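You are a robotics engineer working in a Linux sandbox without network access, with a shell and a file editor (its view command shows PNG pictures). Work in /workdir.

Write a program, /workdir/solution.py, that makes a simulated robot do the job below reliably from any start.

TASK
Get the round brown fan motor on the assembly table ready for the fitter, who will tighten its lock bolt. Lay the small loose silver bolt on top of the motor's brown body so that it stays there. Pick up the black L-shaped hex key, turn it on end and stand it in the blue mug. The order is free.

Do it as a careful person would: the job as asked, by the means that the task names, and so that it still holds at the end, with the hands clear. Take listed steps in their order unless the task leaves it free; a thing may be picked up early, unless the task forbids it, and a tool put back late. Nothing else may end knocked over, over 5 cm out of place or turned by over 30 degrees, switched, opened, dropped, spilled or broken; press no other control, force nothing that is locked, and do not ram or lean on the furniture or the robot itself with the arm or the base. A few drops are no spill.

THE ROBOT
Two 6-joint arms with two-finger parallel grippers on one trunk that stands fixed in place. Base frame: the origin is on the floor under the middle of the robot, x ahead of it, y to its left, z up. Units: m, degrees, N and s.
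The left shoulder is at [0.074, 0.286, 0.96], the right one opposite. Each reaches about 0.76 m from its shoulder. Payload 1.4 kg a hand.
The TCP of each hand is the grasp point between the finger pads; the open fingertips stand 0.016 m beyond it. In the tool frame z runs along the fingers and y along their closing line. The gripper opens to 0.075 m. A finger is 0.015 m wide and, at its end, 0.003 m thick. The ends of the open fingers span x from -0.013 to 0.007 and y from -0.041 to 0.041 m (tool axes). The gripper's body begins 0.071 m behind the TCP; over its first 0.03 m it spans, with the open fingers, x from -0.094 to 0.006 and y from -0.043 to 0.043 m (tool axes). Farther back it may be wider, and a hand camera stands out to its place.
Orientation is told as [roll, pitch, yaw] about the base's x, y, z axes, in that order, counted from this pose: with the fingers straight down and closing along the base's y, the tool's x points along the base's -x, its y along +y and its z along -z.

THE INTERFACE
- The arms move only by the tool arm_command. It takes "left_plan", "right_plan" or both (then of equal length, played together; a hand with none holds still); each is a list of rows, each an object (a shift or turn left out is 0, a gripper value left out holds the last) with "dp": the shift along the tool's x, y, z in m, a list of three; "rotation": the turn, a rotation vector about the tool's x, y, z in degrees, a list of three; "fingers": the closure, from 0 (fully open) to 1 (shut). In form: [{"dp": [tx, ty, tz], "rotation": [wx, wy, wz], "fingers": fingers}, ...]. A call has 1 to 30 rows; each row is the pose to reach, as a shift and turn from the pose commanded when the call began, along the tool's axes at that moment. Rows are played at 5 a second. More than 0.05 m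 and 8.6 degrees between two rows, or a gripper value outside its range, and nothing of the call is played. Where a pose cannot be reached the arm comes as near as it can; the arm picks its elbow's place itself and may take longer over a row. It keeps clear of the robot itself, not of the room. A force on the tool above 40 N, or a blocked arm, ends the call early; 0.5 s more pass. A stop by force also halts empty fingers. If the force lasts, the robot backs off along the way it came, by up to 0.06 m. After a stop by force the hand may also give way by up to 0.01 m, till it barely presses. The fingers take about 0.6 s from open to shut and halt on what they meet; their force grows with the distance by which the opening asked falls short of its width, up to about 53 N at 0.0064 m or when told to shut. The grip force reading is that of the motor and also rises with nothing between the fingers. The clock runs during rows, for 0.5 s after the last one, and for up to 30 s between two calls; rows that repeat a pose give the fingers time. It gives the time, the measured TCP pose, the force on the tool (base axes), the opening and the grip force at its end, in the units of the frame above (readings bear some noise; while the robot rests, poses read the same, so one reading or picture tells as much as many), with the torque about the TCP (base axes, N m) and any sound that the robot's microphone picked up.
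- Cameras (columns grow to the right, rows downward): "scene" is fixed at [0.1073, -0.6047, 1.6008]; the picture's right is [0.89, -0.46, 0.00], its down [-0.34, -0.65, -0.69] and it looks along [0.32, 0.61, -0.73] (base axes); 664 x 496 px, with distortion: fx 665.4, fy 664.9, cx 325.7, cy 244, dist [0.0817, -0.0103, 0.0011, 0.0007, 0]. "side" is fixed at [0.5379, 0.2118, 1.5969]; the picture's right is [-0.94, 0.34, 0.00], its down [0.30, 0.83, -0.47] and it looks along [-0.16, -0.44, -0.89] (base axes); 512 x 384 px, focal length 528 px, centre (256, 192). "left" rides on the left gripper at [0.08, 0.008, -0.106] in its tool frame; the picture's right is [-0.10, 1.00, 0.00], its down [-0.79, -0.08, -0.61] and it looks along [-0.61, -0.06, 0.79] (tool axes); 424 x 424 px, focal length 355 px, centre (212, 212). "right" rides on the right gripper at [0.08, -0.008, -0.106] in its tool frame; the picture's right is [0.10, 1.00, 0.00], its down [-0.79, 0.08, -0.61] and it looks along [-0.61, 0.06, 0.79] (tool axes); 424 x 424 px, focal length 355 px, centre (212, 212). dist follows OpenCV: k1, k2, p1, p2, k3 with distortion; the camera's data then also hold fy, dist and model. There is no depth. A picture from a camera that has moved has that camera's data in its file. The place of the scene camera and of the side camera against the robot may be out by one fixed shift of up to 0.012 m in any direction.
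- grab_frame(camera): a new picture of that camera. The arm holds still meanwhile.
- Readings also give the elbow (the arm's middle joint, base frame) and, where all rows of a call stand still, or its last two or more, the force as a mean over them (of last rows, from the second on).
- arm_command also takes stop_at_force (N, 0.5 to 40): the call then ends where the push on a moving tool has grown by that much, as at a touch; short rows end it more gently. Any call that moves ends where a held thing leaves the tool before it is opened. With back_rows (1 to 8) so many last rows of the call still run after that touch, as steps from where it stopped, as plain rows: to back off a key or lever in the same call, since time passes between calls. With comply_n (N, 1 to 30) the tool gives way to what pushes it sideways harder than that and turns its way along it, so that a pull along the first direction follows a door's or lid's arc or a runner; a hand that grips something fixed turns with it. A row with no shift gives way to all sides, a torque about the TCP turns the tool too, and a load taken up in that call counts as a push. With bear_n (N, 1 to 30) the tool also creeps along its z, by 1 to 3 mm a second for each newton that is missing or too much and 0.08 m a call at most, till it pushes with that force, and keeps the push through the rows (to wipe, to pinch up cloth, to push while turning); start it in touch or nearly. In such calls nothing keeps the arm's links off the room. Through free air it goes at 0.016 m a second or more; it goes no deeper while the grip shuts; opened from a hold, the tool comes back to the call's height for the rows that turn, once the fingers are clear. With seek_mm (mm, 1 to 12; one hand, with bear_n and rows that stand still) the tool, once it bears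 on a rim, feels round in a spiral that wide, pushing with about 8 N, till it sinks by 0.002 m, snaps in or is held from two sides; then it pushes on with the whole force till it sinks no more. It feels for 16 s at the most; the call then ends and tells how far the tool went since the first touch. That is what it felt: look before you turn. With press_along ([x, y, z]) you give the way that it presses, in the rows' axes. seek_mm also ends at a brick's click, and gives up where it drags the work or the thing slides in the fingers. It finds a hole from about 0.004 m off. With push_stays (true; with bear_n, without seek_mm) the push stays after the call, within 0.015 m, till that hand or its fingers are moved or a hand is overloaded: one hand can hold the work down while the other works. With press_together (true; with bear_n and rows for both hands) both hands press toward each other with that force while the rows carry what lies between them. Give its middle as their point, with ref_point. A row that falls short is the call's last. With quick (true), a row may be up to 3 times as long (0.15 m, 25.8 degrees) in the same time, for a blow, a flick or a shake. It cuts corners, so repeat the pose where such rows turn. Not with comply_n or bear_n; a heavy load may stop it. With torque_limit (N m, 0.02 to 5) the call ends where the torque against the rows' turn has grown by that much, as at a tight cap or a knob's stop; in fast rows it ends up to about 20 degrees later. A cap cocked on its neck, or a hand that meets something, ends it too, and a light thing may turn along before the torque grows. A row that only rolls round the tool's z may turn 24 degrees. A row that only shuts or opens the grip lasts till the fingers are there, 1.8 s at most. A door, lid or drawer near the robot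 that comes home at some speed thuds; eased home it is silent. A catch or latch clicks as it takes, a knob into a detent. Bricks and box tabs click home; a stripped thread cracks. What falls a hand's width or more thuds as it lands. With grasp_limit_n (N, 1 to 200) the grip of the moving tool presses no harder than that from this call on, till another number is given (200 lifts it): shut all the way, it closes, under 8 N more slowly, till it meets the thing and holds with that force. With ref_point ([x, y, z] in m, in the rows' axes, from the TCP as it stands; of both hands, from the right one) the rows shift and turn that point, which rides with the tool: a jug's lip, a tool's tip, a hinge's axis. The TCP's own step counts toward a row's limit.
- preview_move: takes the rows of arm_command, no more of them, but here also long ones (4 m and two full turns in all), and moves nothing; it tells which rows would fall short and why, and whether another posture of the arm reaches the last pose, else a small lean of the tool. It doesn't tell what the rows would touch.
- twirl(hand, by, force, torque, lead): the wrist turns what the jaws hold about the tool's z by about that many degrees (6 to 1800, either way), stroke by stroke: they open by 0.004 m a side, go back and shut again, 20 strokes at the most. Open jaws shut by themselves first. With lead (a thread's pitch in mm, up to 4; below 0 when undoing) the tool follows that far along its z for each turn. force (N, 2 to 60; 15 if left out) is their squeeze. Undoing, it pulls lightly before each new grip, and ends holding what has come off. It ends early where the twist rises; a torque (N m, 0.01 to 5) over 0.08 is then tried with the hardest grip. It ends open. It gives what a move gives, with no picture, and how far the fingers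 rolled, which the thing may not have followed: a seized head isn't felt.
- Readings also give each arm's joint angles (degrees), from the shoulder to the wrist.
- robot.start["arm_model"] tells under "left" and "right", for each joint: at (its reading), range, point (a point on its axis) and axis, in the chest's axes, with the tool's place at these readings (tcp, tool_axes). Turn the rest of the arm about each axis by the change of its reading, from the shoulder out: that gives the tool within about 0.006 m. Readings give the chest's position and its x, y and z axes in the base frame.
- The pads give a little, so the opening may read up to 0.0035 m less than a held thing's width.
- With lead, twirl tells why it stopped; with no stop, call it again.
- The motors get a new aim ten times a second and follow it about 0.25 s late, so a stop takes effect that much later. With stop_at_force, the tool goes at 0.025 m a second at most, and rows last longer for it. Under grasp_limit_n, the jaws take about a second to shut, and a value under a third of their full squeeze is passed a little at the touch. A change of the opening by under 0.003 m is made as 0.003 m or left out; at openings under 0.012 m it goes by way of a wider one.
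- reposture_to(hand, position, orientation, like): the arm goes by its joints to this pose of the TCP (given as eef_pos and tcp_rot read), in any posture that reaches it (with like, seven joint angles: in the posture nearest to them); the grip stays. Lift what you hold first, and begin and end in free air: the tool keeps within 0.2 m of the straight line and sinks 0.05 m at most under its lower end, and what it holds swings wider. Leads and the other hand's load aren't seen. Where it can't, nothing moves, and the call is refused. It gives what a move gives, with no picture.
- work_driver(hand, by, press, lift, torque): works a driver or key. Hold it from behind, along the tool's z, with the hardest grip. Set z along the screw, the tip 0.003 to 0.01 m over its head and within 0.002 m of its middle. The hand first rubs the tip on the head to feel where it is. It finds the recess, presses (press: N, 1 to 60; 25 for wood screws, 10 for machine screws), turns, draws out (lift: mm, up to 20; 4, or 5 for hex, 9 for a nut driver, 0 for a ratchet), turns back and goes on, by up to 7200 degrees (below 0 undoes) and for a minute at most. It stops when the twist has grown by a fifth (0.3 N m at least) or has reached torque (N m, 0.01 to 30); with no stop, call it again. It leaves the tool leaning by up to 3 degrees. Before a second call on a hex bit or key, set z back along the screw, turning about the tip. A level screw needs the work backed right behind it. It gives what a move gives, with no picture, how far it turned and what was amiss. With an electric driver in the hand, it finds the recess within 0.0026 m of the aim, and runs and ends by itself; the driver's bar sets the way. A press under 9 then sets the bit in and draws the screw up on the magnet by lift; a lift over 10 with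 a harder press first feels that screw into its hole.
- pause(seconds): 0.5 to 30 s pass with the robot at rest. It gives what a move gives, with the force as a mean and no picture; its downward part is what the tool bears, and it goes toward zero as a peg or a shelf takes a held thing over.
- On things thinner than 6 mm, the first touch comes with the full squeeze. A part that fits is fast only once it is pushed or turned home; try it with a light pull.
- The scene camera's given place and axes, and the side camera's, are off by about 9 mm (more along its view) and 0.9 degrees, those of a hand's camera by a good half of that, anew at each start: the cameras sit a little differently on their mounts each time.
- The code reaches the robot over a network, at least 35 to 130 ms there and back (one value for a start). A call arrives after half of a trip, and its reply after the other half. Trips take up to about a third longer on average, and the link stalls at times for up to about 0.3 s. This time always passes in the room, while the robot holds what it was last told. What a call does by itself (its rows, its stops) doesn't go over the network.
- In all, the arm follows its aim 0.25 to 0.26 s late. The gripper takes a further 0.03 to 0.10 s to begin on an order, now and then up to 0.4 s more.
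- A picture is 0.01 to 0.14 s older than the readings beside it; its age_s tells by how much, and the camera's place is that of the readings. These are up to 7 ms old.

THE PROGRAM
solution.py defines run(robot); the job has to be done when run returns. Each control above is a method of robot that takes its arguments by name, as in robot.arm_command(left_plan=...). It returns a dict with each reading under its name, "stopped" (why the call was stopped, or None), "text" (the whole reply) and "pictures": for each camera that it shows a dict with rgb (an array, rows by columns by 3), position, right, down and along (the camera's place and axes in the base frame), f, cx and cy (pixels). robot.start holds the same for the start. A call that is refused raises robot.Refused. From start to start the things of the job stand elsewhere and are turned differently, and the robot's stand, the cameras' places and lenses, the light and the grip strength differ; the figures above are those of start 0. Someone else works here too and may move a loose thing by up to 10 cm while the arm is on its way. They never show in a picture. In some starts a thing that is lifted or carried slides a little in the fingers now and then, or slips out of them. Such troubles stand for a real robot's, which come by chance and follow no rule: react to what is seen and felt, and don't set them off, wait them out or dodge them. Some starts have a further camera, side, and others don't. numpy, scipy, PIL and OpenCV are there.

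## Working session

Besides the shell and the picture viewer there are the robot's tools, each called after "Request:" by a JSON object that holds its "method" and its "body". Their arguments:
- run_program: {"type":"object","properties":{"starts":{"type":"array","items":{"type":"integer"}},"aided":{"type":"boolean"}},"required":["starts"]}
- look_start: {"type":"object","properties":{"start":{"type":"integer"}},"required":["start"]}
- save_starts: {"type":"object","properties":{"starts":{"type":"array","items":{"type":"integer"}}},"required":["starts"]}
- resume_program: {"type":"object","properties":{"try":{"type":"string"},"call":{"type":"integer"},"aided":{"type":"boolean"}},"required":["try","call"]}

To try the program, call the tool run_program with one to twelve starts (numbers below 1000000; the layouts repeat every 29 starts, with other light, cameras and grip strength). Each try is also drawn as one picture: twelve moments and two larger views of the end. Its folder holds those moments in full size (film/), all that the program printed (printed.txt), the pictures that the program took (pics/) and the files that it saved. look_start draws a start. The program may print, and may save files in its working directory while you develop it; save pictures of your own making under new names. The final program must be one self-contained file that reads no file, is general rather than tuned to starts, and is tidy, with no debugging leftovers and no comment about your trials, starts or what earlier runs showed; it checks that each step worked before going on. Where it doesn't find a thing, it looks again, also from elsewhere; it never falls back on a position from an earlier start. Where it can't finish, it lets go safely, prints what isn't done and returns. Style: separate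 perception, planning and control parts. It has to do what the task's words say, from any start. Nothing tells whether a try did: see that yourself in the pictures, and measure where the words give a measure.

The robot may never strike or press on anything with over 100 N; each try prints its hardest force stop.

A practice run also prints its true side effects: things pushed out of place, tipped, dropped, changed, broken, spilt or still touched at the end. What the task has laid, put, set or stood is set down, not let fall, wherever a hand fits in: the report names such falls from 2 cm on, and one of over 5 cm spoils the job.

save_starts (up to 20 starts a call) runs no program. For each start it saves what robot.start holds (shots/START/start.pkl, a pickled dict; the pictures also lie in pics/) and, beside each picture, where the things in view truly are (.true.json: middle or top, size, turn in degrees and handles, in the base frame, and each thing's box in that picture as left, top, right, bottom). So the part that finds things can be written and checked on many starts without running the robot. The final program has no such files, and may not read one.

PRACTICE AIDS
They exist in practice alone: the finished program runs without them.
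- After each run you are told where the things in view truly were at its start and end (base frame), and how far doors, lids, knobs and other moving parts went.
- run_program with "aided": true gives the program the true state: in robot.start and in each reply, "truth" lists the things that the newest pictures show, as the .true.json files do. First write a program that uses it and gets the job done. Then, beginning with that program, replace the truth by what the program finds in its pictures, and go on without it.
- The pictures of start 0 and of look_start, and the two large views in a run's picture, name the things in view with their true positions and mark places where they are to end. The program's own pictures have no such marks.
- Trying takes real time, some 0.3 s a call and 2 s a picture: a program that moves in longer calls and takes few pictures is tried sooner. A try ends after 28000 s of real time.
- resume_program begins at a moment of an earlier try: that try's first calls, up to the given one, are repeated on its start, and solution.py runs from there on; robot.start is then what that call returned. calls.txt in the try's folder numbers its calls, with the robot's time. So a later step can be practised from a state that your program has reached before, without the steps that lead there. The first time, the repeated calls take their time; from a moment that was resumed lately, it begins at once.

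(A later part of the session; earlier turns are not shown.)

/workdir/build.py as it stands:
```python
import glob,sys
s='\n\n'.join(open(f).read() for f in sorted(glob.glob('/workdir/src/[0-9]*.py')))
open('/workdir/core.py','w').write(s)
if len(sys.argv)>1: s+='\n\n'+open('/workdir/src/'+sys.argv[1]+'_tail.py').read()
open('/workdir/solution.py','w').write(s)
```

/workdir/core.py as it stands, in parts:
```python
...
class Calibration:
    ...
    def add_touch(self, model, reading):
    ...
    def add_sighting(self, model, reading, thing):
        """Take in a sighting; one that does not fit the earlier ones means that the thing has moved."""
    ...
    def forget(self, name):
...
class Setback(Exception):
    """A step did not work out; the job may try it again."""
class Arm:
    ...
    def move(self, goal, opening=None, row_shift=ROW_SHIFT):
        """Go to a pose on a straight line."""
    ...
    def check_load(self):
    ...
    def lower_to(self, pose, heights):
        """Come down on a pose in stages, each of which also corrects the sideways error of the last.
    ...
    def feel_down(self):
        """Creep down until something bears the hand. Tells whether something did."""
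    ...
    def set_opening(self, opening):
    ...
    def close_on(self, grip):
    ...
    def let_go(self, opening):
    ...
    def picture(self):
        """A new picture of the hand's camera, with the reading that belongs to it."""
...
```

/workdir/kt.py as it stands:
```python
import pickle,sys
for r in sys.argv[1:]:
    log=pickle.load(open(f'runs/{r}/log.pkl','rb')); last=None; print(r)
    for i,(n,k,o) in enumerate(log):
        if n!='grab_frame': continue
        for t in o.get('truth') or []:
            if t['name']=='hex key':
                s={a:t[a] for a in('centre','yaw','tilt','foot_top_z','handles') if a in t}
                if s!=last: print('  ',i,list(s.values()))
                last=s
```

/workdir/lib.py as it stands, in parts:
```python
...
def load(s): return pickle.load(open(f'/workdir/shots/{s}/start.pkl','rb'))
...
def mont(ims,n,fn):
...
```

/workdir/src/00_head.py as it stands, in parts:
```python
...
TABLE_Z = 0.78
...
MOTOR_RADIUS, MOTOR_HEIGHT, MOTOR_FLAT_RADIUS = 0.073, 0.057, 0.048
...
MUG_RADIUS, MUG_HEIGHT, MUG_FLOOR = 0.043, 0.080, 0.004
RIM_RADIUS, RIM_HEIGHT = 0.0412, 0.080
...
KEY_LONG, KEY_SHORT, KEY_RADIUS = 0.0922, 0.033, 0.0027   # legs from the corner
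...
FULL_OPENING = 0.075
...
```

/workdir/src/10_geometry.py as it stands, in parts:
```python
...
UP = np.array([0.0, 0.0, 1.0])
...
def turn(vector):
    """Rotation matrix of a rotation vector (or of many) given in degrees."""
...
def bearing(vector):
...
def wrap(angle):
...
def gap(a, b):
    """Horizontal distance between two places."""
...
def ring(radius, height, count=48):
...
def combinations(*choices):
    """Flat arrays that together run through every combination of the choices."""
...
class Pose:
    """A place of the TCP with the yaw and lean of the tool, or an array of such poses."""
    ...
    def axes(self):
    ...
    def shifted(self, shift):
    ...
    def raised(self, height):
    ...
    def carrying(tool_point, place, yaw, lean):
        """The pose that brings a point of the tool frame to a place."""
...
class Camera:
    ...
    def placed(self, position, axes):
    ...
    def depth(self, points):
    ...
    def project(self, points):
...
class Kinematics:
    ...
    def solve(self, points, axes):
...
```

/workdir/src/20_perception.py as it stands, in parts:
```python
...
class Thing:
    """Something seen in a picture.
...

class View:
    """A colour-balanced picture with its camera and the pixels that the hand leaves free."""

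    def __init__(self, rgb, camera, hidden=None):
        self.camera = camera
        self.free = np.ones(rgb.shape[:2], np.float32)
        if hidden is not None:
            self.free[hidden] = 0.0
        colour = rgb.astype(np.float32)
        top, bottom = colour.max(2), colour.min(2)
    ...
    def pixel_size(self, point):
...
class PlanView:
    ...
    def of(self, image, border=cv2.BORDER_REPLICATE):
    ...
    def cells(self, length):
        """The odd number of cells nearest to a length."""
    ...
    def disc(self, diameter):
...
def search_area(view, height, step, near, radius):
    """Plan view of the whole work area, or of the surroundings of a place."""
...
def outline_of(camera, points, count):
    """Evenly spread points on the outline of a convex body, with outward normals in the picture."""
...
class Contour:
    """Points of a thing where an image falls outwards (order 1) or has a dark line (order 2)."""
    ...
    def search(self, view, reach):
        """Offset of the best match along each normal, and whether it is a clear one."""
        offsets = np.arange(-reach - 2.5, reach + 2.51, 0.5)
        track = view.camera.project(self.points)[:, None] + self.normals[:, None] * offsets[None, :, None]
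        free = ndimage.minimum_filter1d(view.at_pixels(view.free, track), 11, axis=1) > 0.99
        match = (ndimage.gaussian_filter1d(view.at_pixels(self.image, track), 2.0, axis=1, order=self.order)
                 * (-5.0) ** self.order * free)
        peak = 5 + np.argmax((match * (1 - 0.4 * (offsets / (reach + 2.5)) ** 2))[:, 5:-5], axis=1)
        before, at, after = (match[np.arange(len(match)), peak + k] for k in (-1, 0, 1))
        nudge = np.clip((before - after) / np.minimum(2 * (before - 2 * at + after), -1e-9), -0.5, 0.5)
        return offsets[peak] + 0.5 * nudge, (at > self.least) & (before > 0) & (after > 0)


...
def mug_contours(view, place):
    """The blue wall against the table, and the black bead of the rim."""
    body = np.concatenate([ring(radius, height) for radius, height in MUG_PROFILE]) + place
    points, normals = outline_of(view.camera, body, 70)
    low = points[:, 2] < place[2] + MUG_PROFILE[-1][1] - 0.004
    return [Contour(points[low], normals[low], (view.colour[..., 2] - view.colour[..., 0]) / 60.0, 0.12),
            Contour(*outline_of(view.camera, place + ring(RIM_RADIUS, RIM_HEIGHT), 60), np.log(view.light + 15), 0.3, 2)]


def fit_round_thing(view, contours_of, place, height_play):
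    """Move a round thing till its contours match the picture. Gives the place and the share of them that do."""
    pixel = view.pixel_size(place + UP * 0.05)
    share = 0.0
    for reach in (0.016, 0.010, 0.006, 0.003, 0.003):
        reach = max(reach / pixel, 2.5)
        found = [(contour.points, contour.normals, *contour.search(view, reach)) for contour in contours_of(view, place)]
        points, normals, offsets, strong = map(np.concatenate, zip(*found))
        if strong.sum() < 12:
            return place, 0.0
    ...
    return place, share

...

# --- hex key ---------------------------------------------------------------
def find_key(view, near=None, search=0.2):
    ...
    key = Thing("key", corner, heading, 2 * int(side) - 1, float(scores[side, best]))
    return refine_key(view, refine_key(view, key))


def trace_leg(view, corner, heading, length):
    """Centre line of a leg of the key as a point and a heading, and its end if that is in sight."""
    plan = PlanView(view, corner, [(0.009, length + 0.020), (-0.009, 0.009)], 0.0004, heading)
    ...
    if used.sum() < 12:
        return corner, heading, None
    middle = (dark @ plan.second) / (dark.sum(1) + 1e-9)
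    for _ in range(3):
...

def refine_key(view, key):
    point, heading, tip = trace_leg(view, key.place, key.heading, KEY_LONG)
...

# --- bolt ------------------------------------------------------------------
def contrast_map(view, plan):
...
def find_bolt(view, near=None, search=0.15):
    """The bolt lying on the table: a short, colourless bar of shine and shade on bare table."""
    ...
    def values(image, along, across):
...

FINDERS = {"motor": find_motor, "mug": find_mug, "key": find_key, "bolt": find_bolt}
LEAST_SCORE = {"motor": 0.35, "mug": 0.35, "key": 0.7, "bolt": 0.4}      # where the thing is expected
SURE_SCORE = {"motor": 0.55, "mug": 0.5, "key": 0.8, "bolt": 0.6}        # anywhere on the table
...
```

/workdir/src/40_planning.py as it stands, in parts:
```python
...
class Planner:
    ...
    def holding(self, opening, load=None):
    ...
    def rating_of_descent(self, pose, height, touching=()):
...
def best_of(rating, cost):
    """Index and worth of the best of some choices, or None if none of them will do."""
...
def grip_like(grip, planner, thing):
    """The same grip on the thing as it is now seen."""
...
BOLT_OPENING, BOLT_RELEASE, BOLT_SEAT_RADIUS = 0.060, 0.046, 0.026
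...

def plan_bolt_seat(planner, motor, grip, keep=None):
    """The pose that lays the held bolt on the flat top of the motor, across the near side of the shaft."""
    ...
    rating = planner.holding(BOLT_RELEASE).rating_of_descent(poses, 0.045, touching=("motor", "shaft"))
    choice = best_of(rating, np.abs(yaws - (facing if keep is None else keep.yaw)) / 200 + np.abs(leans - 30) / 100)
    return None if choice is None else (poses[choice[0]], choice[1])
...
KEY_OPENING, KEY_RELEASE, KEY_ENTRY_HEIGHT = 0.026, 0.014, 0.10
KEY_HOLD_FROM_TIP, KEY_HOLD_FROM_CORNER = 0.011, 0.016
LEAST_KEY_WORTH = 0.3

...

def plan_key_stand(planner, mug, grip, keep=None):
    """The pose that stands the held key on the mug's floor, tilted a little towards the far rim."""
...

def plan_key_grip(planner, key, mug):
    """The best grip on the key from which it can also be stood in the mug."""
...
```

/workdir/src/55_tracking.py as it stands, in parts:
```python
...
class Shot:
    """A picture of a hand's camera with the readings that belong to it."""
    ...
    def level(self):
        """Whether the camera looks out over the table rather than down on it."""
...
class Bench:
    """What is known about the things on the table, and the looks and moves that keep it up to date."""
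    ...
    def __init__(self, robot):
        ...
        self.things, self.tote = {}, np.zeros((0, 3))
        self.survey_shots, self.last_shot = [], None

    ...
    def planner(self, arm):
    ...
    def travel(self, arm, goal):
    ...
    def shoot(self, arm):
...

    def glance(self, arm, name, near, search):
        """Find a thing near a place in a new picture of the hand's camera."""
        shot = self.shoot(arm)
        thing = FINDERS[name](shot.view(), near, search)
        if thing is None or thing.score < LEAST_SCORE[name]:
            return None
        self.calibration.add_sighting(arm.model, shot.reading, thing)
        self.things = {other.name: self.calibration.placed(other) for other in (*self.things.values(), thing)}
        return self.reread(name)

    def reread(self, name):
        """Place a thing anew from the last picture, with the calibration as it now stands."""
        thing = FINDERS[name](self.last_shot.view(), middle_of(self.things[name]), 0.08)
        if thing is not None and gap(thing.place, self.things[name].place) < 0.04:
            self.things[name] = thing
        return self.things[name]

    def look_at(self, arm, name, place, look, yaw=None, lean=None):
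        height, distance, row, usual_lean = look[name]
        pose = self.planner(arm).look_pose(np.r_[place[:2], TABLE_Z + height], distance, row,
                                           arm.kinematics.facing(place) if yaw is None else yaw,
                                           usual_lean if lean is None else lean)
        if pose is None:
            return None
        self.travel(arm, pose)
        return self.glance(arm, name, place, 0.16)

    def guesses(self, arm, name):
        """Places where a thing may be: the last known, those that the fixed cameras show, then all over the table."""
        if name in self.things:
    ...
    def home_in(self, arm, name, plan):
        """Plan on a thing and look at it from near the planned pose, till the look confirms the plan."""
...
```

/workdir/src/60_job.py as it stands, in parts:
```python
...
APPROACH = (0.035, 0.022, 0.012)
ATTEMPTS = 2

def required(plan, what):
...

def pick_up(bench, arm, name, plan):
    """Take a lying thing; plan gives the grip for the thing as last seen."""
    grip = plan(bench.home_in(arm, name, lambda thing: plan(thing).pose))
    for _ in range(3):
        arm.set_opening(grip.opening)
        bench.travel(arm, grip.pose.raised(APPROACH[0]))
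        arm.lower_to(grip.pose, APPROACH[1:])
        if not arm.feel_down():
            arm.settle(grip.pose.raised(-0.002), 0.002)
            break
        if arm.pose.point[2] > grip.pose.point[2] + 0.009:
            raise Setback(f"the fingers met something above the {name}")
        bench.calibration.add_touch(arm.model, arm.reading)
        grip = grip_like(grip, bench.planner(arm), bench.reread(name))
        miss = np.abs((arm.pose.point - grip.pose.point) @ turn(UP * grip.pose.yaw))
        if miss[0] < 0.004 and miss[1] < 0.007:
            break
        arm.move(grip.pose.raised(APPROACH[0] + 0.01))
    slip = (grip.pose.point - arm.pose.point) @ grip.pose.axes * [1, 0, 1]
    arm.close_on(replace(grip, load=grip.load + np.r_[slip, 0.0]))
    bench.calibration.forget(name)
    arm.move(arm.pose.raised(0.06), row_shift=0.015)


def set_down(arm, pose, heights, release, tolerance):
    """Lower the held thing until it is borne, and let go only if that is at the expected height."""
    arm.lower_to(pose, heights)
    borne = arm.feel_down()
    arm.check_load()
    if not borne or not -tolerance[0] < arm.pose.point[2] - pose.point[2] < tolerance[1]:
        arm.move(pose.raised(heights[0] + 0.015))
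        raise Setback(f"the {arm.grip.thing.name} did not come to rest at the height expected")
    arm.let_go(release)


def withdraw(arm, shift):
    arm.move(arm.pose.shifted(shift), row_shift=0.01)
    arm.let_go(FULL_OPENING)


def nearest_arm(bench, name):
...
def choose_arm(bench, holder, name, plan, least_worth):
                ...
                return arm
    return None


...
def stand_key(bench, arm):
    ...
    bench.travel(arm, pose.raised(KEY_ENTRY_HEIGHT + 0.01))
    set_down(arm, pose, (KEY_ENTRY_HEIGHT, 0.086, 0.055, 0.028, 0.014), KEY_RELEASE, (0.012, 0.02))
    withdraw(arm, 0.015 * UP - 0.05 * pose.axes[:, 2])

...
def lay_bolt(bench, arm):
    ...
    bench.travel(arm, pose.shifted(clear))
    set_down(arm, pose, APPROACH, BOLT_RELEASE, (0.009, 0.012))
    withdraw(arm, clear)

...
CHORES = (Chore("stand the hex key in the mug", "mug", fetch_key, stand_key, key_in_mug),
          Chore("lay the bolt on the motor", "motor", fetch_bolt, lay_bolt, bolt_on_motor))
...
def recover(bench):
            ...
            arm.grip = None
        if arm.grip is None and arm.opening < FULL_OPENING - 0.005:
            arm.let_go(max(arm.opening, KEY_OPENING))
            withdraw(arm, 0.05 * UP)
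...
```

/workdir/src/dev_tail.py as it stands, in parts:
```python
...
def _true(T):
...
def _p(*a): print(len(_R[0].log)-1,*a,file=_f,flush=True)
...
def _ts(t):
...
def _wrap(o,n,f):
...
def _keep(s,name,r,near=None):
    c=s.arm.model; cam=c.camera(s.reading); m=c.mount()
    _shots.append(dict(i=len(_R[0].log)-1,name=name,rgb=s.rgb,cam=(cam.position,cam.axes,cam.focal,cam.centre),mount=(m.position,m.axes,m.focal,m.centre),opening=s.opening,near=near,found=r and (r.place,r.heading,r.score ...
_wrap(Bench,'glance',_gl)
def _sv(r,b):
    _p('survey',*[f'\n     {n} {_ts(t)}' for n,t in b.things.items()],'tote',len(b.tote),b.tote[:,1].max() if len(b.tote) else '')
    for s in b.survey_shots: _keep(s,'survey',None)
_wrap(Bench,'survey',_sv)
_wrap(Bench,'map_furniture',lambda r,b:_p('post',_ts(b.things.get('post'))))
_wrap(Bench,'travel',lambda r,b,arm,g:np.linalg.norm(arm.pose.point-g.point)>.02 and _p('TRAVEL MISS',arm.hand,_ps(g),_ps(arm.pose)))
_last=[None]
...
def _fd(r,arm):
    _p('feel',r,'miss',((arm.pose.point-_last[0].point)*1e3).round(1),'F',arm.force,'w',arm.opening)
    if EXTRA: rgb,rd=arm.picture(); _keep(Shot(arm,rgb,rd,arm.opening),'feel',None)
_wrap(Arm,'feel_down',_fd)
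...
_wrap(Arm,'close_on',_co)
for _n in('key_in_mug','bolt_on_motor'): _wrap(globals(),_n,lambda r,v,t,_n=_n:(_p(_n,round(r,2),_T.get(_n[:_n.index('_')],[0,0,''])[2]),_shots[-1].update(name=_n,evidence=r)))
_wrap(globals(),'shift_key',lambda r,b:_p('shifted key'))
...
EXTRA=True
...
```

```bash
cd /workdir && python3 - <<'E'
def sub(p,*pairs):
    p='/workdir/src/'+p; s=open(p).read()
    for a,b in pairs:
        assert s.count(a)==1,(s.count(a),a)
        s=s.replace(a,b)
    open(p,'w').write(s)
def between(p,a,b,new):
    p='/workdir/src/'+p; s=open(p).read(); i=s.index(a); j=s.index(b,i) if b else len(s)
    open(p,'w').write(s[:i]+new+s[j:])
open('/workdir/ed.py','w').write('''def sub(p,*pairs):
    p='/workdir/src/'+p; s=open(p).read()
    for a,b in pairs:
        assert s.count(a)==1,(s.count(a),a)
        s=s.replace(a,b)
    open(p,'w').write(s)
def between(p,a,b,new):
    p='/workdir/src/'+p; s=open(p).read(); i=s.index(a); j=s.index(b,i) if b else len(s)
    open(p,'w').write(s[:i]+new+s[j:])
''')
sub('20_perception.py',('''class View:
''','''def seen_anew(thing, old, new):
    """Where a thing is if the camera that saw it was truly the new one."""
    height = thing.marks[0][0] if thing.distance else np.zeros(3)
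    ends = thing.place + height + [np.zeros(3), 0.03 * level(thing.heading or 0.0)]
    rays = (ends - old.position) @ old.axes @ new.axes.T
    if thing.distance:
        return replace(thing, place=new.position + rays[0] - height)
    ends = new.position + rays * (thing.place[2] - new.position[2]) / rays[:, 2:]
    return replace(thing, place=ends[0], heading=bearing(ends[1] - ends[0]))


class View:
'''),
('''    return [Contour(points[low], normals[low], (view.colour[..., 2] - view.colour[..., 0]) / 60.0, 0.12),
            Contour(*outline_of(view.camera, place + ring(RIM_RADIUS, RIM_HEIGHT), 60), np.log(view.light + 15), 0.3, 2)]
''','''    wall = Contour(points[low], normals[low], (view.colour[..., 2] - view.colour[..., 0]) / 60.0, 0.12)
    points, normals = outline_of(view.camera, place + ring(RIM_RADIUS, RIM_HEIGHT), 60)
    sight = view.camera.position - points
    shown = (sight[:, 2] > 0.01) | (((points - place) * sight)[:, :2].sum(1) > 0)
    return [wall, Contour(points[shown], normals[shown], np.log(view.light + 15), 0.3, 2)]
'''),
('''        """Offset of the best match along each normal, and whether it is a clear one."""''','''        """Offset of the best match along each normal, whether it is a clear one, and whether the point is in sight."""'''),
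('''(at > self.least) & (before > 0) & (after > 0)
''','''(at > self.least) & (before > 0) & (after > 0), free[:, len(offsets) // 2]
'''))
between('20_perception.py','def fit_round_thing','# --- hex key','''def fit_round_thing(view, name, place):
    """Move the motor or the mug till its contours match the picture; its score is the share of them that do."""
    contours_of, middle = (motor_contours, UP * 0.035) if name == "motor" else (mug_contours, UP * 0.045)
    pixel, prior = view.pixel_size(place + middle), np.diag(1 / np.array([0.05, 0.05, 0.008]) ** 2)
    for reach in (0.016, 0.010, 0.006, 0.003, 0.003):
        if view.camera.depth(place + middle) < 0.06:
            return None
        reach = max(reach / pixel, 2.5)
        found = [(contour.points, contour.normals, *contour.search(view, reach)) for contour in contours_of(view, place)]
        points, normals, offsets, strong, seen = map(np.concatenate, zip(*found))
        if strong.sum() < 12:
            return None
        pixels = view.camera.project(points)
        slope = np.column_stack([((view.camera.project(points + 1e-4 * axis) - pixels) * normals).sum(1) / 1e-4
                                 for axis in np.eye(3)])
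        shift, tolerance = np.zeros(3), max(reach / 4, 0.7)
        for _ in range(6):
            weight = strong / (1 + ((offsets - slope @ shift) / tolerance) ** 2) / 4
            shift = np.linalg.solve(slope.T @ (slope * weight[:, None]) + prior,
                                    slope.T @ (weight * offsets) + prior @ UP * (TABLE_Z - place[2]))
        place = place + shift
    matched = strong & (np.abs(offsets - slope @ shift) < max(1.2, 0.0015 / pixel))
    if abs(place[2] - TABLE_Z) > 0.04:
        return None
    return Thing(name, place, score=float(matched.sum() / (0.6 * seen.sum() + 0.4 * len(seen))),
                 marks=[(middle, view.camera.project(place + middle))],
                 distance=float(np.linalg.norm(place + middle - view.camera.position)))


def find_round_thing(view, name, painted, radius, near, search):
    """The motor or the mug: a patch of its paint of the right size, then the fit of its outline."""
    plan = search_area(view, 0.04, 0.004, near, search + 0.1)
    paint = ((plan.of(painted.astype(np.float32)) > 0.5) & plan.free).astype(np.float32)
    inner, apart, outer = (cv2.filter2D(paint, -1, plan.disc(2 * radius + margin).astype(np.float32),
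                                        borderType=cv2.BORDER_CONSTANT) for margin in (0.0, 0.10, 0.18))
    cover = (inner - (outer - apart)) / plan.disc(2 * radius).sum()
    starts = [] if near is None else [np.r_[near[:2], TABLE_Z]]
    for _ in range(2):
        cell = np.unravel_index(np.argmax(cover), cover.shape)
        if cover[cell] > 0.06:
            cv2.circle(cover, (int(cell[1]), int(cell[0])), plan.cells(1.5 * radius), 0.0, -1)
            spot = np.r_[plan.points[cell][:2], TABLE_Z]
            starts += [spot + step * level(bearing(spot - view.camera.position)) for step in (0.0, 0.02, -0.02)]
    fits = [fit_round_thing(view, name, start) for start in starts]
    return max(filter(None, fits), key=lambda thing: thing.score, default=None)


def find_motor(view, near=None, search=0.15):
    return find_round_thing(view, "motor", view.redness > 0.09, MOTOR_RADIUS, near, search)


def find_mug(view, near=None, search=0.15):
    return find_round_thing(view, "mug", view.blueness > 0.15, MUG_RADIUS, near, search)


''')
sub('20_perception.py',('''    return refine_key(view, refine_key(view, key))
''','''    return follow_key(view, key) or replace(key, marks=[(np.zeros(3), view.camera.project(corner))])
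'''),
('''    """Centre line of a leg of the key as a point and a heading, and its end if that is in sight."""''','''    """Centre line of a leg of the key as a point and a heading, and its end if that is in sight; or None."""'''),
('''        return corner, heading, None
''','''        return None
'''))
between('20_perception.py','def refine_key','# --- bolt ---','''def follow_key(view, key):
    """The key near where it was, from its long leg and at least one of its ends."""
    for _ in range(2):
        long_leg = trace_leg(view, key.place, key.heading, KEY_LONG)
        if long_leg is None:
            return None
        point, heading, tip = long_leg
        short_leg = trace_leg(view, key.place, heading + 90.0 * key.side, KEY_SHORT)
        marks = []
        if short_leg:
            middle = short_leg[0] + 0.018 * level(short_leg[1])
            corner = point + ((middle - point) @ level(heading)) * level(heading)
            marks.append((np.zeros(3), view.camera.project(corner)))
        elif tip is not None:
            corner = tip - KEY_LONG * level(heading)
        else:
            return None
        if tip is not None and abs(gap(tip, corner) / KEY_LONG - 1) < 0.12:
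            marks.append((np.array([KEY_LONG, 0.0, 0.0]), view.camera.project(tip)))
        key = replace(key, place=corner, heading=wrap(heading), marks=marks)
    return key


''')
sub('20_perception.py',('''FINDERS = {''','''def follow(view, thing):
    """The thing as a close view shows it, if it is still about where it was."""
    if thing.name == "key":
        return follow_key(view, thing)
    seen = find_bolt(view, thing.place, 0.05) if thing.name == "bolt" else fit_round_thing(view, thing.name, thing.place)
    return seen if seen and seen.score > 0.25 and gap(seen.place, thing.place) < 0.02 else None


FINDERS = {'''))
between('55_tracking.py','    def glance','    def look_at','''    def glance(self, arm, name, near, search):
        """Find a thing near a place in a new picture of the hand's camera."""
        shot = self.shoot(arm)
        view = shot.view()
        thing = FINDERS[name](view, near, search)
        if thing is None or thing.score < LEAST_SCORE[name]:
            return None
        self.last_sighting = thing, view.camera, shot
        self.calibration.add_sighting(arm.model, shot.reading, thing)
        self.things = {other.name: self.calibration.placed(other) for other in self.things.values()}
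        return self.reread()

    def confirm(self, arm, name):
        """Make sure, from close by, that a thing has not moved, and refine its place."""
        shot = self.shoot(arm)
        view = shot.view()
        thing = follow(view, self.things[name])
        if thing is not None:
            self.last_sighting = thing, view.camera, shot
            return self.reread()
        return None

    def reread(self):
        """Place the thing last seen anew, with the calibration as it now stands."""
        thing, camera, shot = self.last_sighting
        self.things[thing.name] = seen_anew(thing, camera, shot.arm.model.camera(shot.reading))
        return self.things[thing.name]

''')
sub('55_tracking.py',("self.survey_shots, self.last_shot = [], None","self.survey_shots, self.last_shot, self.last_sighting = [], None, None"))
between('40_planning.py','def plan_key_stand','def plan_key_grip','''def plan_key_stand(planner, mug, grip):
    """The pose that stands the held key on the mug's floor, tilted a little and close to the far rim."""
    facing = planner.kinematics.facing(mug.place)
    yaws, tilts = combinations(facing + np.arange(-90.0, 91.0, 10.0), np.arange(10.0, 23.0, 2.0))
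    leans = grip.pose.lean + 90.0 - tilts
    foot = grip.load[5, :3] if grip.reverse else 0.6 * grip.load[0, :3] + 0.4 * grip.load[-1, :3]
    ahead = KEY_AHEAD_AT_RIM - (MUG_HEIGHT - MUG_FLOOR) * np.tan(np.radians(tilts))
    places = mug.place + UP * (MUG_FLOOR + KEY_RADIUS) + ahead[:, None] * level(yaws)
    poses = Pose.carrying(foot, places, yaws, leans)
    rating = planner.holding(KEY_RELEASE).rating_of_descent(poses, KEY_ENTRY_HEIGHT, touching=("mug", "handle"))
    choice = best_of(rating - 9 * (leans > 80), np.abs(yaws - facing) / 200 + (tilts - 10) / 40)
    return None if choice is None else (poses[choice[0]], choice[1])


''')
sub('40_planning.py',("LEAST_KEY_WORTH = 0.3","KEY_AHEAD_AT_RIM = 0.019      # of the mug's axis, so that the key has little way to tip\nLEAST_KEY_WORTH = 0.3"),
("def plan_bolt_seat(planner, motor, grip, keep=None):","def plan_bolt_seat(planner, motor, grip):"),
("np.abs(yaws - (facing if keep is None else keep.yaw)) / 200 + np.abs(leans - 30)","np.abs(yaws - facing) / 200 + np.abs(leans - 30)"))
between('60_job.py','def pick_up','def withdraw','''def pick_up(bench, arm, name, plan):
    """Take a lying thing; plan gives the grip for the thing as last seen."""
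    grip = plan(bench.home_in(arm, name, lambda thing: plan(thing).pose))
    arm.set_opening(grip.opening)
    bench.travel(arm, grip.pose.raised(APPROACH[0]))
    for _ in range(3):
        grip = grip_like(grip, bench.planner(arm), required(bench.confirm(arm, name), f"find the {name} where it was"))
        arm.lower_to(grip.pose, APPROACH[1:])
        if not arm.feel_down() or arm.pose.point[2] > grip.pose.point[2] + 0.012:
            raise Setback(f"the fingers did not find the table at the {name}")
        bench.calibration.add_touch(arm.model, arm.reading)
        grip = grip_like(grip, bench.planner(arm), bench.reread())
        miss = np.abs((arm.pose.point - grip.pose.point) @ turn(UP * grip.pose.yaw))
        if miss[0] < 0.004 and miss[1] < 0.007:
            break
        arm.move(grip.pose.raised(APPROACH[0] + 0.01))
    else:
        raise Setback(f"the fingers kept missing the {name}")
    slip = (grip.pose.point - arm.pose.point) @ grip.pose.axes * [1, 0, 1]
    arm.close_on(replace(grip, load=grip.load + np.r_[slip, 0.0]))
    bench.calibration.forget(name)
    arm.move(arm.pose.raised(0.06), row_shift=0.015)


def over_holder(bench, arm, pose, holder):
    """The pose, corrected by a close look at the motor or the mug that it was planned on."""
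    before = bench.things[holder]
    after = bench.confirm(arm, holder)
    return pose if after is None else pose.shifted(after.place - before.place)


def set_down(arm, pose, heights, release, tolerance):
    """Lower the held thing until it is borne, and let go only if that is at the expected height."""
    arm.lower_to(pose, heights)
    borne = arm.feel_down()
    arm.check_load()
    if not borne or not -tolerance[0] < arm.pose.point[2] - pose.point[2] < tolerance[1]:
        raise Setback(f"the {arm.grip.thing.name} did not come to rest at the height expected")
    arm.let_go(release)


''')
sub('60_job.py',('''    set_down(arm, pose, (KEY_ENTRY_HEIGHT, 0.086, 0.055, 0.028, 0.014), KEY_RELEASE, (0.012, 0.02))
''','''    arm.lower_to(pose.shifted(-0.008 * level(pose.yaw)), (0.09, 0.06, 0.032))
    pose = over_holder(bench, arm, pose, "mug")
    set_down(arm, pose, (0.02, 0.011), KEY_RELEASE, (0.012, 0.02))
'''),
('''    set_down(arm, pose, APPROACH, BOLT_RELEASE, (0.009, 0.012))
''','''    arm.lower_to(pose.shifted(-0.005 * level(pose.yaw)), (0.03,))
    pose = over_holder(bench, arm, pose, "motor")
    set_down(arm, pose, (0.02, 0.011), BOLT_RELEASE, (0.009, 0.012))
'''),
('''        if arm.grip is None and arm.opening < FULL_OPENING - 0.005:
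''','''        if arm.grip is not None:
            arm.move(arm.pose.raised(max(TABLE_Z + 0.2 - arm.pose.point[2], 0.0)), row_shift=0.015)
        elif arm.opening < FULL_OPENING - 0.005:
'''),("ATTEMPTS = 2","ATTEMPTS = 3"))
sub('dev_tail.py',("_wrap(Bench,'glance',_gl)","""_wrap(Bench,'glance',_gl)
_cf=Bench.confirm
def _cf2(b,arm,name):
    t=b.things[name]; r=_cf(b,arm,name); _true(_R[0].log[-1][2].get('truth'))
    _p('confirm',name,_ts(r),'shift',r and ((r.place-t.place)*1e3).round(1)); _keep(b.last_shot,name,r,(t.place,t.heading,t.side)); _shots[-1]['confirm']=1
    return r
Bench.confirm=_cf2"""),
("hand=s.arm.hand,","hand=s.arm.hand,read=(s.reading.point,s.reading.axes),"),
("for _n in('key_in_mug','bolt_on_motor'): _wrap(globals(),_n,lambda r,v,t,_n=_n:(_p(_n,round(r,2),_T.get(_n[:_n.index('_')],[0,0,''])[2]),_shots[-1].update(name=_n,evidence=r)))",
"""def _tr(n): t=_T.get(n); return '' if t is None else [t[2].get(k) for k in('centre','yaw','tilt','foot_top_z')]
for _c in CHORES: _wrap(_c,'evidence',lambda r,v,t,_n=_c.evidence.__name__:(_p(_n,round(r,2),_tr(_n[:_n.index('_')])),_shots[-1].update(name=_n,evidence=r)))"""),
("""    if EXTRA: rgb,rd=arm.picture(); _keep(Shot(arm,rgb,rd,arm.opening),'feel',None)""","""    if EXTRA and arm.grip: rgb,rd=arm.picture(); _keep(Shot(arm,rgb,rd,arm.opening),'feel',None); _true(_R[0].log[-1][2].get('truth')); _p('   held',_tr(arm.grip.thing.name))"""))
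E
python3 build.py dev; python3 tp.py motor,mug,key
```

```text
motor ok 120 pct 5/50/95 of gap,dz,score,dyaw [[0.003, 0.012, 0.03], [-0.011, 0.0, 0.014], [0.391, 0.891, 1.0], [0.0, 0.0, 0.0]] flips 0 
  miss 18si 
  BAD 7le:0.20@0.53,0.01 14le:0.20@0.40,-0.11 1000le:0.18@0.45,-0.01
mug ok 109 pct 5/50/95 of gap,dz,score,dyaw [[0.006, 0.021, 0.039], [-0.0, 0.008, 0.021], [0.256, 0.707, 0.971], [0.0, 0.0, 0.0]] flips 0 
  miss 5sc 21ri 3002le 
  BAD 0ri:0.17@0.54,-0.62 0si:0.14@0.56,-0.59 5ri:0.19@0.41,-0.51 7ri:0.19@0.55,-0.52 8sc:0.27@0.60,-0.66 13ri:0.21@0.56,-0.50 14ri:0.13@0.54,-0.48 16ri:0.28@0.57,-0.50 17ri:0.26@0.58,-0.51 18ri:0.15@0.35,-0.57 20ri:0.30@0.34,-0.53 22ri:0.32@0.48,-0.50 24ri:0.22@0.41,-0.58 25le:0.16@0.57,0.09 26ri:0.18@0.54,-0.49 27ri:0.15@0.33,-0.55 28ri:0.15@0.59,-0.55 28si:0.31@0.38,-0.63 5004ri:0.27@0.59,-0.50
key ok 114 pct 5/50/95 of gap,dz,score,dyaw [[0.004, 0.015, 0.036], [0.003, 0.003, 0.003], [0.854, 1.0, 1.0], [0.071, 0.488, 3.434]] flips 0 
  miss 19ri 30sc 
  BAD 2le:0.78@0.60,0.24 3si:0.76@0.54,-0.05 7le:0.66@0.70,0.17 9le:0.65@0.63,0.10 17sc:1.00@0.40,0.16 27si:0.64@0.54,0.37 29sc:0.63@0.24,-0.21 31le:0.70@0.60,0.24 3002le:0.65@0.51,0.09
s per call 0.05524332821369171
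tips 52
```

```bash
cd /workdir && sed -i 's/LEAST_SCORE = {"motor": 0.35, "mug": 0.35/LEAST_SCORE = {"motor": 0.4, "mug": 0.4/' src/20_perception.py && python3 build.py dev && cat > tr.sh <<'E'
#!/bin/bash
# tr.sh runprefix [regex]: compact traces
for d in runs/$1_start*; do echo "== ${d#runs/}"; grep -E "${2:-SETBACK|None|MISS|shifted|held|key_in|bolt_on|cpu|closed|confirm}" $d/trace.txt | cut -c1-150 | sed 's/  */ /g'; done
E
chmod +x tr.sh
```

```text
(no output)
```

Request:
{"method": "run_program", "body": {"starts": [0,3,13,14,25,26], "aided": true}}

```text
start 0: the program ran to its end; ended at 168 s after 116 calls; force stops 0; side effects: none; picture: runs/010_start0/film.png
truly, at the start (base frame, m): mounting bolt middle [0.499, -0.289, 0.784], turned 179.0 degrees; fan motor middle [0.469, -0.188, 0.837], turned 175.0 degrees; hex key middle [0.413, -0.058, 0.782], turned 179.0 degrees; mug top [0.61, -0.023, 0.784], turned 70.0 degrees; enamel mug middle [0.615, -0.009, 0.82], turned 70.0 degrees
truly, at the end (base frame, m): mounting bolt middle [0.455, -0.194, 0.839], turned -71.0 degrees; fan motor middle [0.469, -0.188, 0.837], turned 175.0 degrees; hex key middle [0.632, -0.031, 0.831], turned 179.0 degrees; mug top [0.61, -0.022, 0.784], turned 71.0 degrees; bale of parts middle [0.516, 0.567, 0.871], turned -93.0 degrees
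Trying again: no way to find the key where it was

start 3: the program ran to its end; ended at 85 s after 62 calls; force stops 0; side effects: none; picture: runs/010_start3/film.png
truly, at the start (base frame, m): mounting bolt middle [0.415, -0.302, 0.784], turned 48.0 degrees; fan motor middle [0.431, -0.167, 0.837], turned -170.0 degrees; hex key middle [0.391, 0.188, 0.782], turned 8.0 degrees; enamel mug middle [0.486, 0.055, 0.82], turned -25.0 degrees
truly, at the end (base frame, m): mounting bolt middle [0.488, -0.21, 0.839], turned 98.0 degrees; fan motor middle [0.51, -0.205, 0.837], turned -169.0 degrees; hex key middle [0.391, 0.188, 0.782], turned 8.0 degrees; enamel mug middle [0.486, 0.055, 0.82], turned -25.0 degrees; bale of parts middle [0.516, 0.517, 0.871], turned -93.0 degrees; parts tote middle [0.532, -0.75, 0.85], turned -91.0 degrees
Trying again: no way to take the key
Trying again: no way to take the key
Trying again: no way to take the key
Not done: stand the hex key in the mug

start 13: the program ran to its end; ended at 203 s after 136 calls; force stops 0; side effects: none; picture: runs/010_start13/film.png
truly, at the start (base frame, m): mounting bolt middle [0.517, -0.125, 0.784], turned -50.0 degrees; fan motor middle [0.56, 0.02, 0.837], turned -85.0 degrees; hex key middle [0.403, 0.174, 0.782], turned -154.0 degrees; enamel mug middle [0.558, 0.2, 0.82], turned 6.0 degrees; parts tote middle [0.554, -0.7, 0.85], turned -91.0 degrees
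truly, at the end (base frame, m): mounting bolt middle [0.544, 0.009, 0.839], turned -52.0 degrees; fan motor middle [0.56, 0.02, 0.837], turned -85.0 degrees; hex key middle [0.54, 0.212, 0.83], turned -75.0 degrees; bale of parts middle [0.466, 0.567, 0.871], turned -93.0 degrees; parts tote middle [0.554, -0.7, 0.85], turned -91.0 degrees
Trying again: no way to find the key where it was

start 14: the program ran to its end; ended at 89 s after 63 calls; force stops 0; side effects: none; picture: runs/010_start14/film.png
truly, at the start (base frame, m): mounting bolt middle [0.387, -0.233, 0.784], turned 165.0 degrees; fan motor middle [0.531, -0.127, 0.837], turned 32.0 degrees; hex key middle [0.416, 0.196, 0.782], turned -175.0 degrees; enamel mug middle [0.551, 0.156, 0.82], turned 146.0 degrees; parts tote middle [0.547, -0.7, 0.85], turned -91.0 degrees
truly, at the end (base frame, m): mounting bolt middle [0.563, -0.205, 0.839], turned 101.0 degrees; fan motor middle [0.579, -0.202, 0.837], turned 32.0 degrees; hex key middle [0.416, 0.196, 0.782], turned -175.0 degrees; bale of parts middle [0.466, 0.567, 0.871], turned -93.0 degrees; parts tote middle [0.547, -0.7, 0.85], turned -91.0 degrees
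Trying again: no way to take the key
Trying again: no way to take the key
Trying again: no way to take the key
Not done: stand the hex key in the mug
Trying again: no way to take the bolt to the motor

start 25: the program ran to its end; ended at 46 s after 30 calls; force stops 0; side effects: none; picture: runs/010_start25/film.png
truly, at the start (base frame, m): mounting bolt middle [0.383, -0.232, 0.784], turned 7.0 degrees; fan motor middle [0.661, -0.133, 0.837], turned -61.0 degrees; hex key middle [0.546, 0.086, 0.782], turned 58.0 degrees; mug top [0.665, 0.102, 0.784], turned -29.0 degrees
truly, at the end (base frame, m): mounting bolt middle [0.383, -0.232, 0.784], turned 7.0 degrees; fan motor middle [0.661, -0.133, 0.837], turned -61.0 degrees; hex key middle [0.546, 0.086, 0.782], turned 58.0 degrees; mug top [0.665, 0.102, 0.784], turned -29.0 degrees; bale of parts middle [0.566, 0.517, 0.871], turned -93.0 degrees
Trying again: no way to take the key
Trying again: no way to take the key
Trying again: no way to take the key
Not done: stand the hex key in the mug
Trying again: no way to take the bolt to the motor
Trying again: no way to take the bolt to the motor
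Trying again: no way to take the bolt to the motor
Not done: lay the bolt on the motor

start 26: the program ran to its end; ended at 101 s after 68 calls; force stops 0; side effects: none; picture: runs/010_start26/film.png
truly, at the start (base frame, m): mounting bolt middle [0.56, -0.266, 0.784], turned -116.0 degrees; fan motor middle [0.62, -0.022, 0.837], turned 13.0 degrees; hex key middle [0.492, 0.144, 0.782], turned 86.0 degrees; mug top [0.662, 0.24, 0.784], turned 0.0 degrees; enamel mug middle [0.677, 0.24, 0.82], turned 0.0 degrees
truly, at the end (base frame, m): mounting bolt middle [0.603, -0.029, 0.839], turned -57.0 degrees; fan motor middle [0.62, -0.022, 0.837], turned 13.0 degrees; hex key middle [0.485, 0.144, 0.782], turned 86.0 degrees; mug top [0.662, 0.24, 0.784], turned 0.0 degrees; bale of parts middle [0.516, 0.617, 0.871], turned -93.0 degrees
Trying again: the left arm was stopped: stopped in row 5 (left hand): the held thing left the tool; the commanded pose is now the measured one
Trying again: no way to take the key
Trying again: no way to take the key
Not done: stand the hex key in the mug
```

```bash
cd /workdir && ./tr.sh 010; for s in 3 14 25 26; do echo == $s; head -12 runs/010_start$s/trace.txt | cut -c1-130; done
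```

```text
== 010_start0
22 confirm key [ 0.385 -0.027 0.783] h1 s1.00 err[17. 15. 1.] shift [ 0.6 -1. 0. ]
26 closed 0.0047 rev False worth 0.87 miss [-2.3 1.1 0.4]
32 held [[0.451, -0.009, 0.783], -107.0, 1, [0.78, 0.785]]
35 shifted key
48 confirm key None shift None
48 SETBACK no way to find the key where it was
61 confirm key [ 0.435 -0.031 0.783] h74 s1.00 err[12. 17. 1.] shift [-0.8 -1.7 0. ]
65 closed 0.0043 rev False worth 1.15 miss [ 0.6 -1. 1. ]
75 confirm mug [ 0.626 -0.001 0.777] h0 s0.58 err[17. 23. -3.] shift [11.6 -9.3 -3.7]
79 held [[0.628, -0.035, 0.831], 150.0, 83, [0.784, 0.879]]
84 key_in_mug 0.99 [[0.632, -0.031, 0.831], 179.0, 81, [0.783, 0.88]]
95 confirm bolt [ 0.523 -0.266 0.784] h180 s0.92 err[24. 23. 0.] shift [0.4 2.2 0. ]
99 closed 0.035 rev False worth 1.68 miss [ 0.1 -2.4 1.1]
106 confirm motor [ 0.489 -0.168 0.779] h0 s0.74 err[20. 20. -1.] shift [ 1.5 -2.1 -1.1]
110 held [[0.456, -0.192, 0.844], -73.0, 37, [0.835, 0.853]]
115 bolt_on_motor 1.0 [[0.455, -0.194, 0.839], -71.0, 60, [0.83, 0.849]]
116 cpu 17
== 010_start13
25 confirm key [0.363 0.167 0.783] h27 s1.00 err[ 7. -1. 1.] shift [0.4 1.5 0. ]
29 closed 0.0046 rev False worth 0.42 miss [-1.5 -2.6 0.9]
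36 held [[0.438, -0.083, 0.783], 105.0, 1, [0.78, 0.785]]
39 shifted key
42 glance left key None (0.369 0.203 0.914 y-19 l10) mis25 n3 t0
44 TRAVEL MISS left (0.215 0.521 1.010 y28 l12) (0.242 0.244 0.917 y-18 l19)
59 confirm key None shift None
59 SETBACK no way to find the key where it was
72 confirm key [ 0.434 -0.047 0.783] h-76 s1.00 err[ -8. -10. 1.] shift [-2.2 3.4 0. ]
76 closed 0.0043 rev False worth 0.62 miss [-0.5 1.5 1.3]
84 confirm mug None shift None
88 held [[0.551, 0.2, 0.831], -107.0, 84, [0.783, 0.88]]
93 key_in_mug 0.76 [[0.54, 0.212, 0.83], -75.0, 75, [0.781, 0.88]]
97 glance left bolt None (0.633 0.087 0.918 y-21 l41) mis67 n4 t0
115 confirm bolt [ 0.5 -0.148 0.784] h-57 s0.95 err[-17. -23. 0.] shift [ 0. -1.5 0. ]
119 closed 0.0351 rev False worth 1.78 miss [-2.6 -1.1 5. ]
126 confirm motor [ 0.553 -0.001 0.777] h0 s0.71 err[ -7. -21. -3.] shift [0.3 1.1 1.2]
130 held [[0.544, 0.009, 0.839], -52.0, 5, [0.832, 0.846]]
135 bolt_on_motor 1.0 [[0.544, 0.009, 0.839], -52.0, 5, [0.832, 0.846]]
136 cpu 22
== 010_start14
19 SETBACK no way to take the key
21 SETBACK no way to take the key
23 SETBACK no way to take the key
27 SETBACK no way to take the bolt to the motor
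29 glance right bolt None (0.698 -0.151 0.878 y26 l50) mis18 n4 t0
43 confirm bolt [ 0.4 -0.232 0.784] h164 s0.99 err[13. 1. 0.] shift [ 1.5 -0.3 0. ]
47 closed 0.0349 rev False worth 2.0 miss [-1.1 4.5 0.6]
53 confirm motor [ 0.586 -0.197 0.78 ] h0 s0.69 err[ 7. 5. -0.] shift [ 1. -0.2 0.8]
57 held [[0.56, -0.205, 0.841], 98.0, 24, [0.833, 0.849]]
62 bolt_on_motor 1.0 [[0.563, -0.205, 0.839], 101.0, 5, [0.832, 0.846]]
63 cpu 13
== 010_start25
18 SETBACK no way to take the key
20 SETBACK no way to take the key
22 SETBACK no way to take the key
24 SETBACK no way to take the bolt to the motor
26 SETBACK no way to take the bolt to the motor
28 SETBACK no way to take the bolt to the motor
30 cpu 10
== 010_start26
25 confirm key [0.505 0.189 0.783] h-94 s1.00 err[-5. 2. 1.] shift [-0.1 -0. 0. ]
29 closed 0.0044 rev False worth 0.27 miss [-0. -2.1 -0.4]
30 SETBACK the left arm was stopped: stopped in row 5 (left hand): the held thing left the tool; the commanded pose is now the measured one
35 SETBACK no way to take the key
37 SETBACK no way to take the key
48 confirm bolt [ 0.559 -0.264 0.784] h-121 s0.91 err[-1. 2. 0.] shift [ 1.8 -2.2 0. ]
52 closed 0.0352 rev False worth 1.95 miss [-3. 3.4 1. ]
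58 confirm motor [ 0.616 -0.024 0.779] h0 s0.54 err[-4. -2. -1.] shift [ 2. -2.9 -1.8]
62 held [[0.6, -0.03, 0.841], -54.0, 23, [0.833, 0.849]]
67 bolt_on_motor 1.0 [[0.603, -0.029, 0.839], -57.0, 5, [0.832, 0.846]]
68 cpu 13
== 010_start3
18 SETBACK no way to take the key
20 SETBACK no way to take the key
22 SETBACK no way to take the key
24 TRAVEL MISS left (0.215 0.521 1.010 y28 l12) (0.279 0.222 0.919 y-22 l40)
27 TRAVEL MISS left (0.215 0.521 1.010 y28 l12) (0.279 0.222 0.919 y-22 l40)
35 confirm bolt [ 0.425 -0.3 0.784] h51 s0.84 err[10. 2. 0.] shift [0.3 0.5 0. ]
39 closed 0.035 rev False worth 1.55 miss [-0.5 -4.6 0.4]
48 confirm motor [ 0.514 -0.202 0.78 ] h0 s0.72 err[ 4. 3. -0.] shift [ 0.3 -0.4 0.9]
52 held [[0.489, -0.21, 0.841], 100.0, 40, [0.832, 0.849]]
57 bolt_on_motor 1.0 [[0.488, -0.21, 0.839], 98.0, 60, [0.83, 0.849]]
61 TRAVEL MISS left (0.215 0.521 1.010 y28 l12) (0.280 0.225 0.918 y-21 l40)
62 cpu 13
== 3
14 post [0.584 0.216 0.78 ] h0 s0.91
14 survey 
     motor [ 0.428 -0.158  0.781] h0 s0.87 err[-3.  9.  1.] 
     mug [0.459 0.066 0.78 ] h0 s0.88 err[-13.   4.   0.] 
     key [0.427 0.177 0.783] h-170 s1.00 err[-10.  -3.   1.] 
     bolt [ 0.42  -0.301  0.784] h54 s1.00 err[5. 1. 0.] 
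     post [0.584 0.216 0.78 ] h0 s0.91 tote 118 -0.4999999999999999
18 glance left key [0.434 0.179 0.783] h-170 s1.00 err[-3.  0.  1.] (0.330 0.195 0.911 y-22 l10) mis13 n3 t0
18 SETBACK no way to take the key
20 glance left key [0.435 0.177 0.783] h-170 s1.00 err[-2. -2.  1.] (0.342 0.198 0.916 y-21 l10) mis15 n3 t0
20 SETBACK no way to take the key
22 glance left key [0.435 0.176 0.783] h-170 s1.00 err[-2. -4.  1.] (0.342 0.197 0.915 y-22 l10) mis17 n3 t0
== 14
14 post [0.528 0.264 0.78 ] h0 s0.88
14 survey 
     motor [ 0.517 -0.126  0.779] h0 s0.83 err[-14.   1.  -1.] 
     mug [0.536 0.147 0.778] h0 s0.96 err[-28.  -0.  -2.] 
     key [0.354 0.201 0.783] h5 s1.00 err[-17.  -6.   1.] 
     bolt [ 0.772 -0.072  0.784] h49 s0.77 err[385. 161.   0.] 
     post [0.528 0.264 0.78 ] h0 s0.88 tote 170 -0.43999999999999984
19 glance left key [0.36  0.204 0.783] h6 s1.00 err[-10.  -3.   1.] (0.355 0.219 0.911 y-16 l10) mis17 n3 t2
19 SETBACK no way to take the key
21 glance left key [0.36  0.204 0.783] h6 s1.00 err[-10.  -4.   1.] (0.364 0.222 0.912 y-15 l10) mis18 n3 t3
21 SETBACK no way to take the key
23 glance left key [0.36  0.204 0.783] h6 s1.00 err[-10.  -4.   1.] (0.363 0.222 0.911 y-15 l10) mis18 n3 t4
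== 25
14 post [0.624 0.228 0.78 ] h0 s0.83
14 survey 
     motor [ 0.657 -0.122  0.778] h0 s0.82 err[-4. 11. -2.] 
     mug [0.634 0.11  0.78 ] h0 s0.94 err[-30.   7.  -0.] 
     key [0.562 0.126 0.783] h-119 s1.00 err[-21.  10.   1.] 
     bolt [0.545 0.129 0.784] h-25 s0.65 err[162. 361.   0.] 
     post [0.624 0.228 0.78 ] h0 s0.83 tote 160 -0.4849999999999999
18 glance left key [0.577 0.12  0.783] h-121 s1.00 err[-5.  4.  1.] (0.503 0.107 0.905 y-24 l10) mis24 n3 t1
18 SETBACK no way to take the key
20 glance left key [0.572 0.124 0.783] h-120 s1.00 err[-10.   8.   1.] (0.501 0.109 0.900 y-24 l14) mis32 n3 t1
20 SETBACK no way to take the key
22 glance left key [0.573 0.125 0.783] h-120 s1.00 err[-10.   9.   1.] (0.497 0.113 0.905 y-24 l15) mis34 n3 t1
== 26
14 post [0.588 0.316 0.78 ] h0 s0.68
14 survey 
     motor [ 0.614 -0.019  0.779] h0 s0.81 err[-6.  3. -1.] 
     mug [0.643 0.241 0.779] h0 s0.93 err[-18.   1.  -1.] 
     key [0.502 0.188 0.783] h-92 s1.00 err[-9.  1.  1.] 
     bolt [ 0.558 -0.268  0.784] h-114 s0.85 err[-2. -2.  0.] 
     post [0.588 0.316 0.78 ] h0 s0.68 tote 287 -0.4099999999999998
18 glance left mug [0.644 0.237 0.783] h0 s0.97 err[-17.  -3.   3.] (0.470 0.258 0.963 y-6 l35) mis25 n3 t4
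20 glance left key [0.503 0.184 0.783] h-94 s1.00 err[-7. -4.  1.] (0.454 0.160 0.913 y-20 l11) mis28 n3 t5
20 post [0.556 0.276 0.78 ] h0 s0.72
22 glance left key [0.505 0.189 0.783] h-94 s1.00 err[-5.  2.  1.] (0.499 0.137 0.852 y-93 l-5) mis31 n3 t6
25 confirm key [0.505 0.189 0.783] h-94 s1.00 err[-5.  2.  1.] shift [-0.1 -0.   0. ]
```

```bash
cd /workdir && python3 -c "
import lib,cv2
lib.mont([cv2.resize(lib.load(s)['pictures']['scene']['rgb'],None,fx=.7,fy=.7,interpolation=cv2.INTER_AREA) for s in(3,14,25,26)],2,'view/a.png')"
```

```text
(no output)
```

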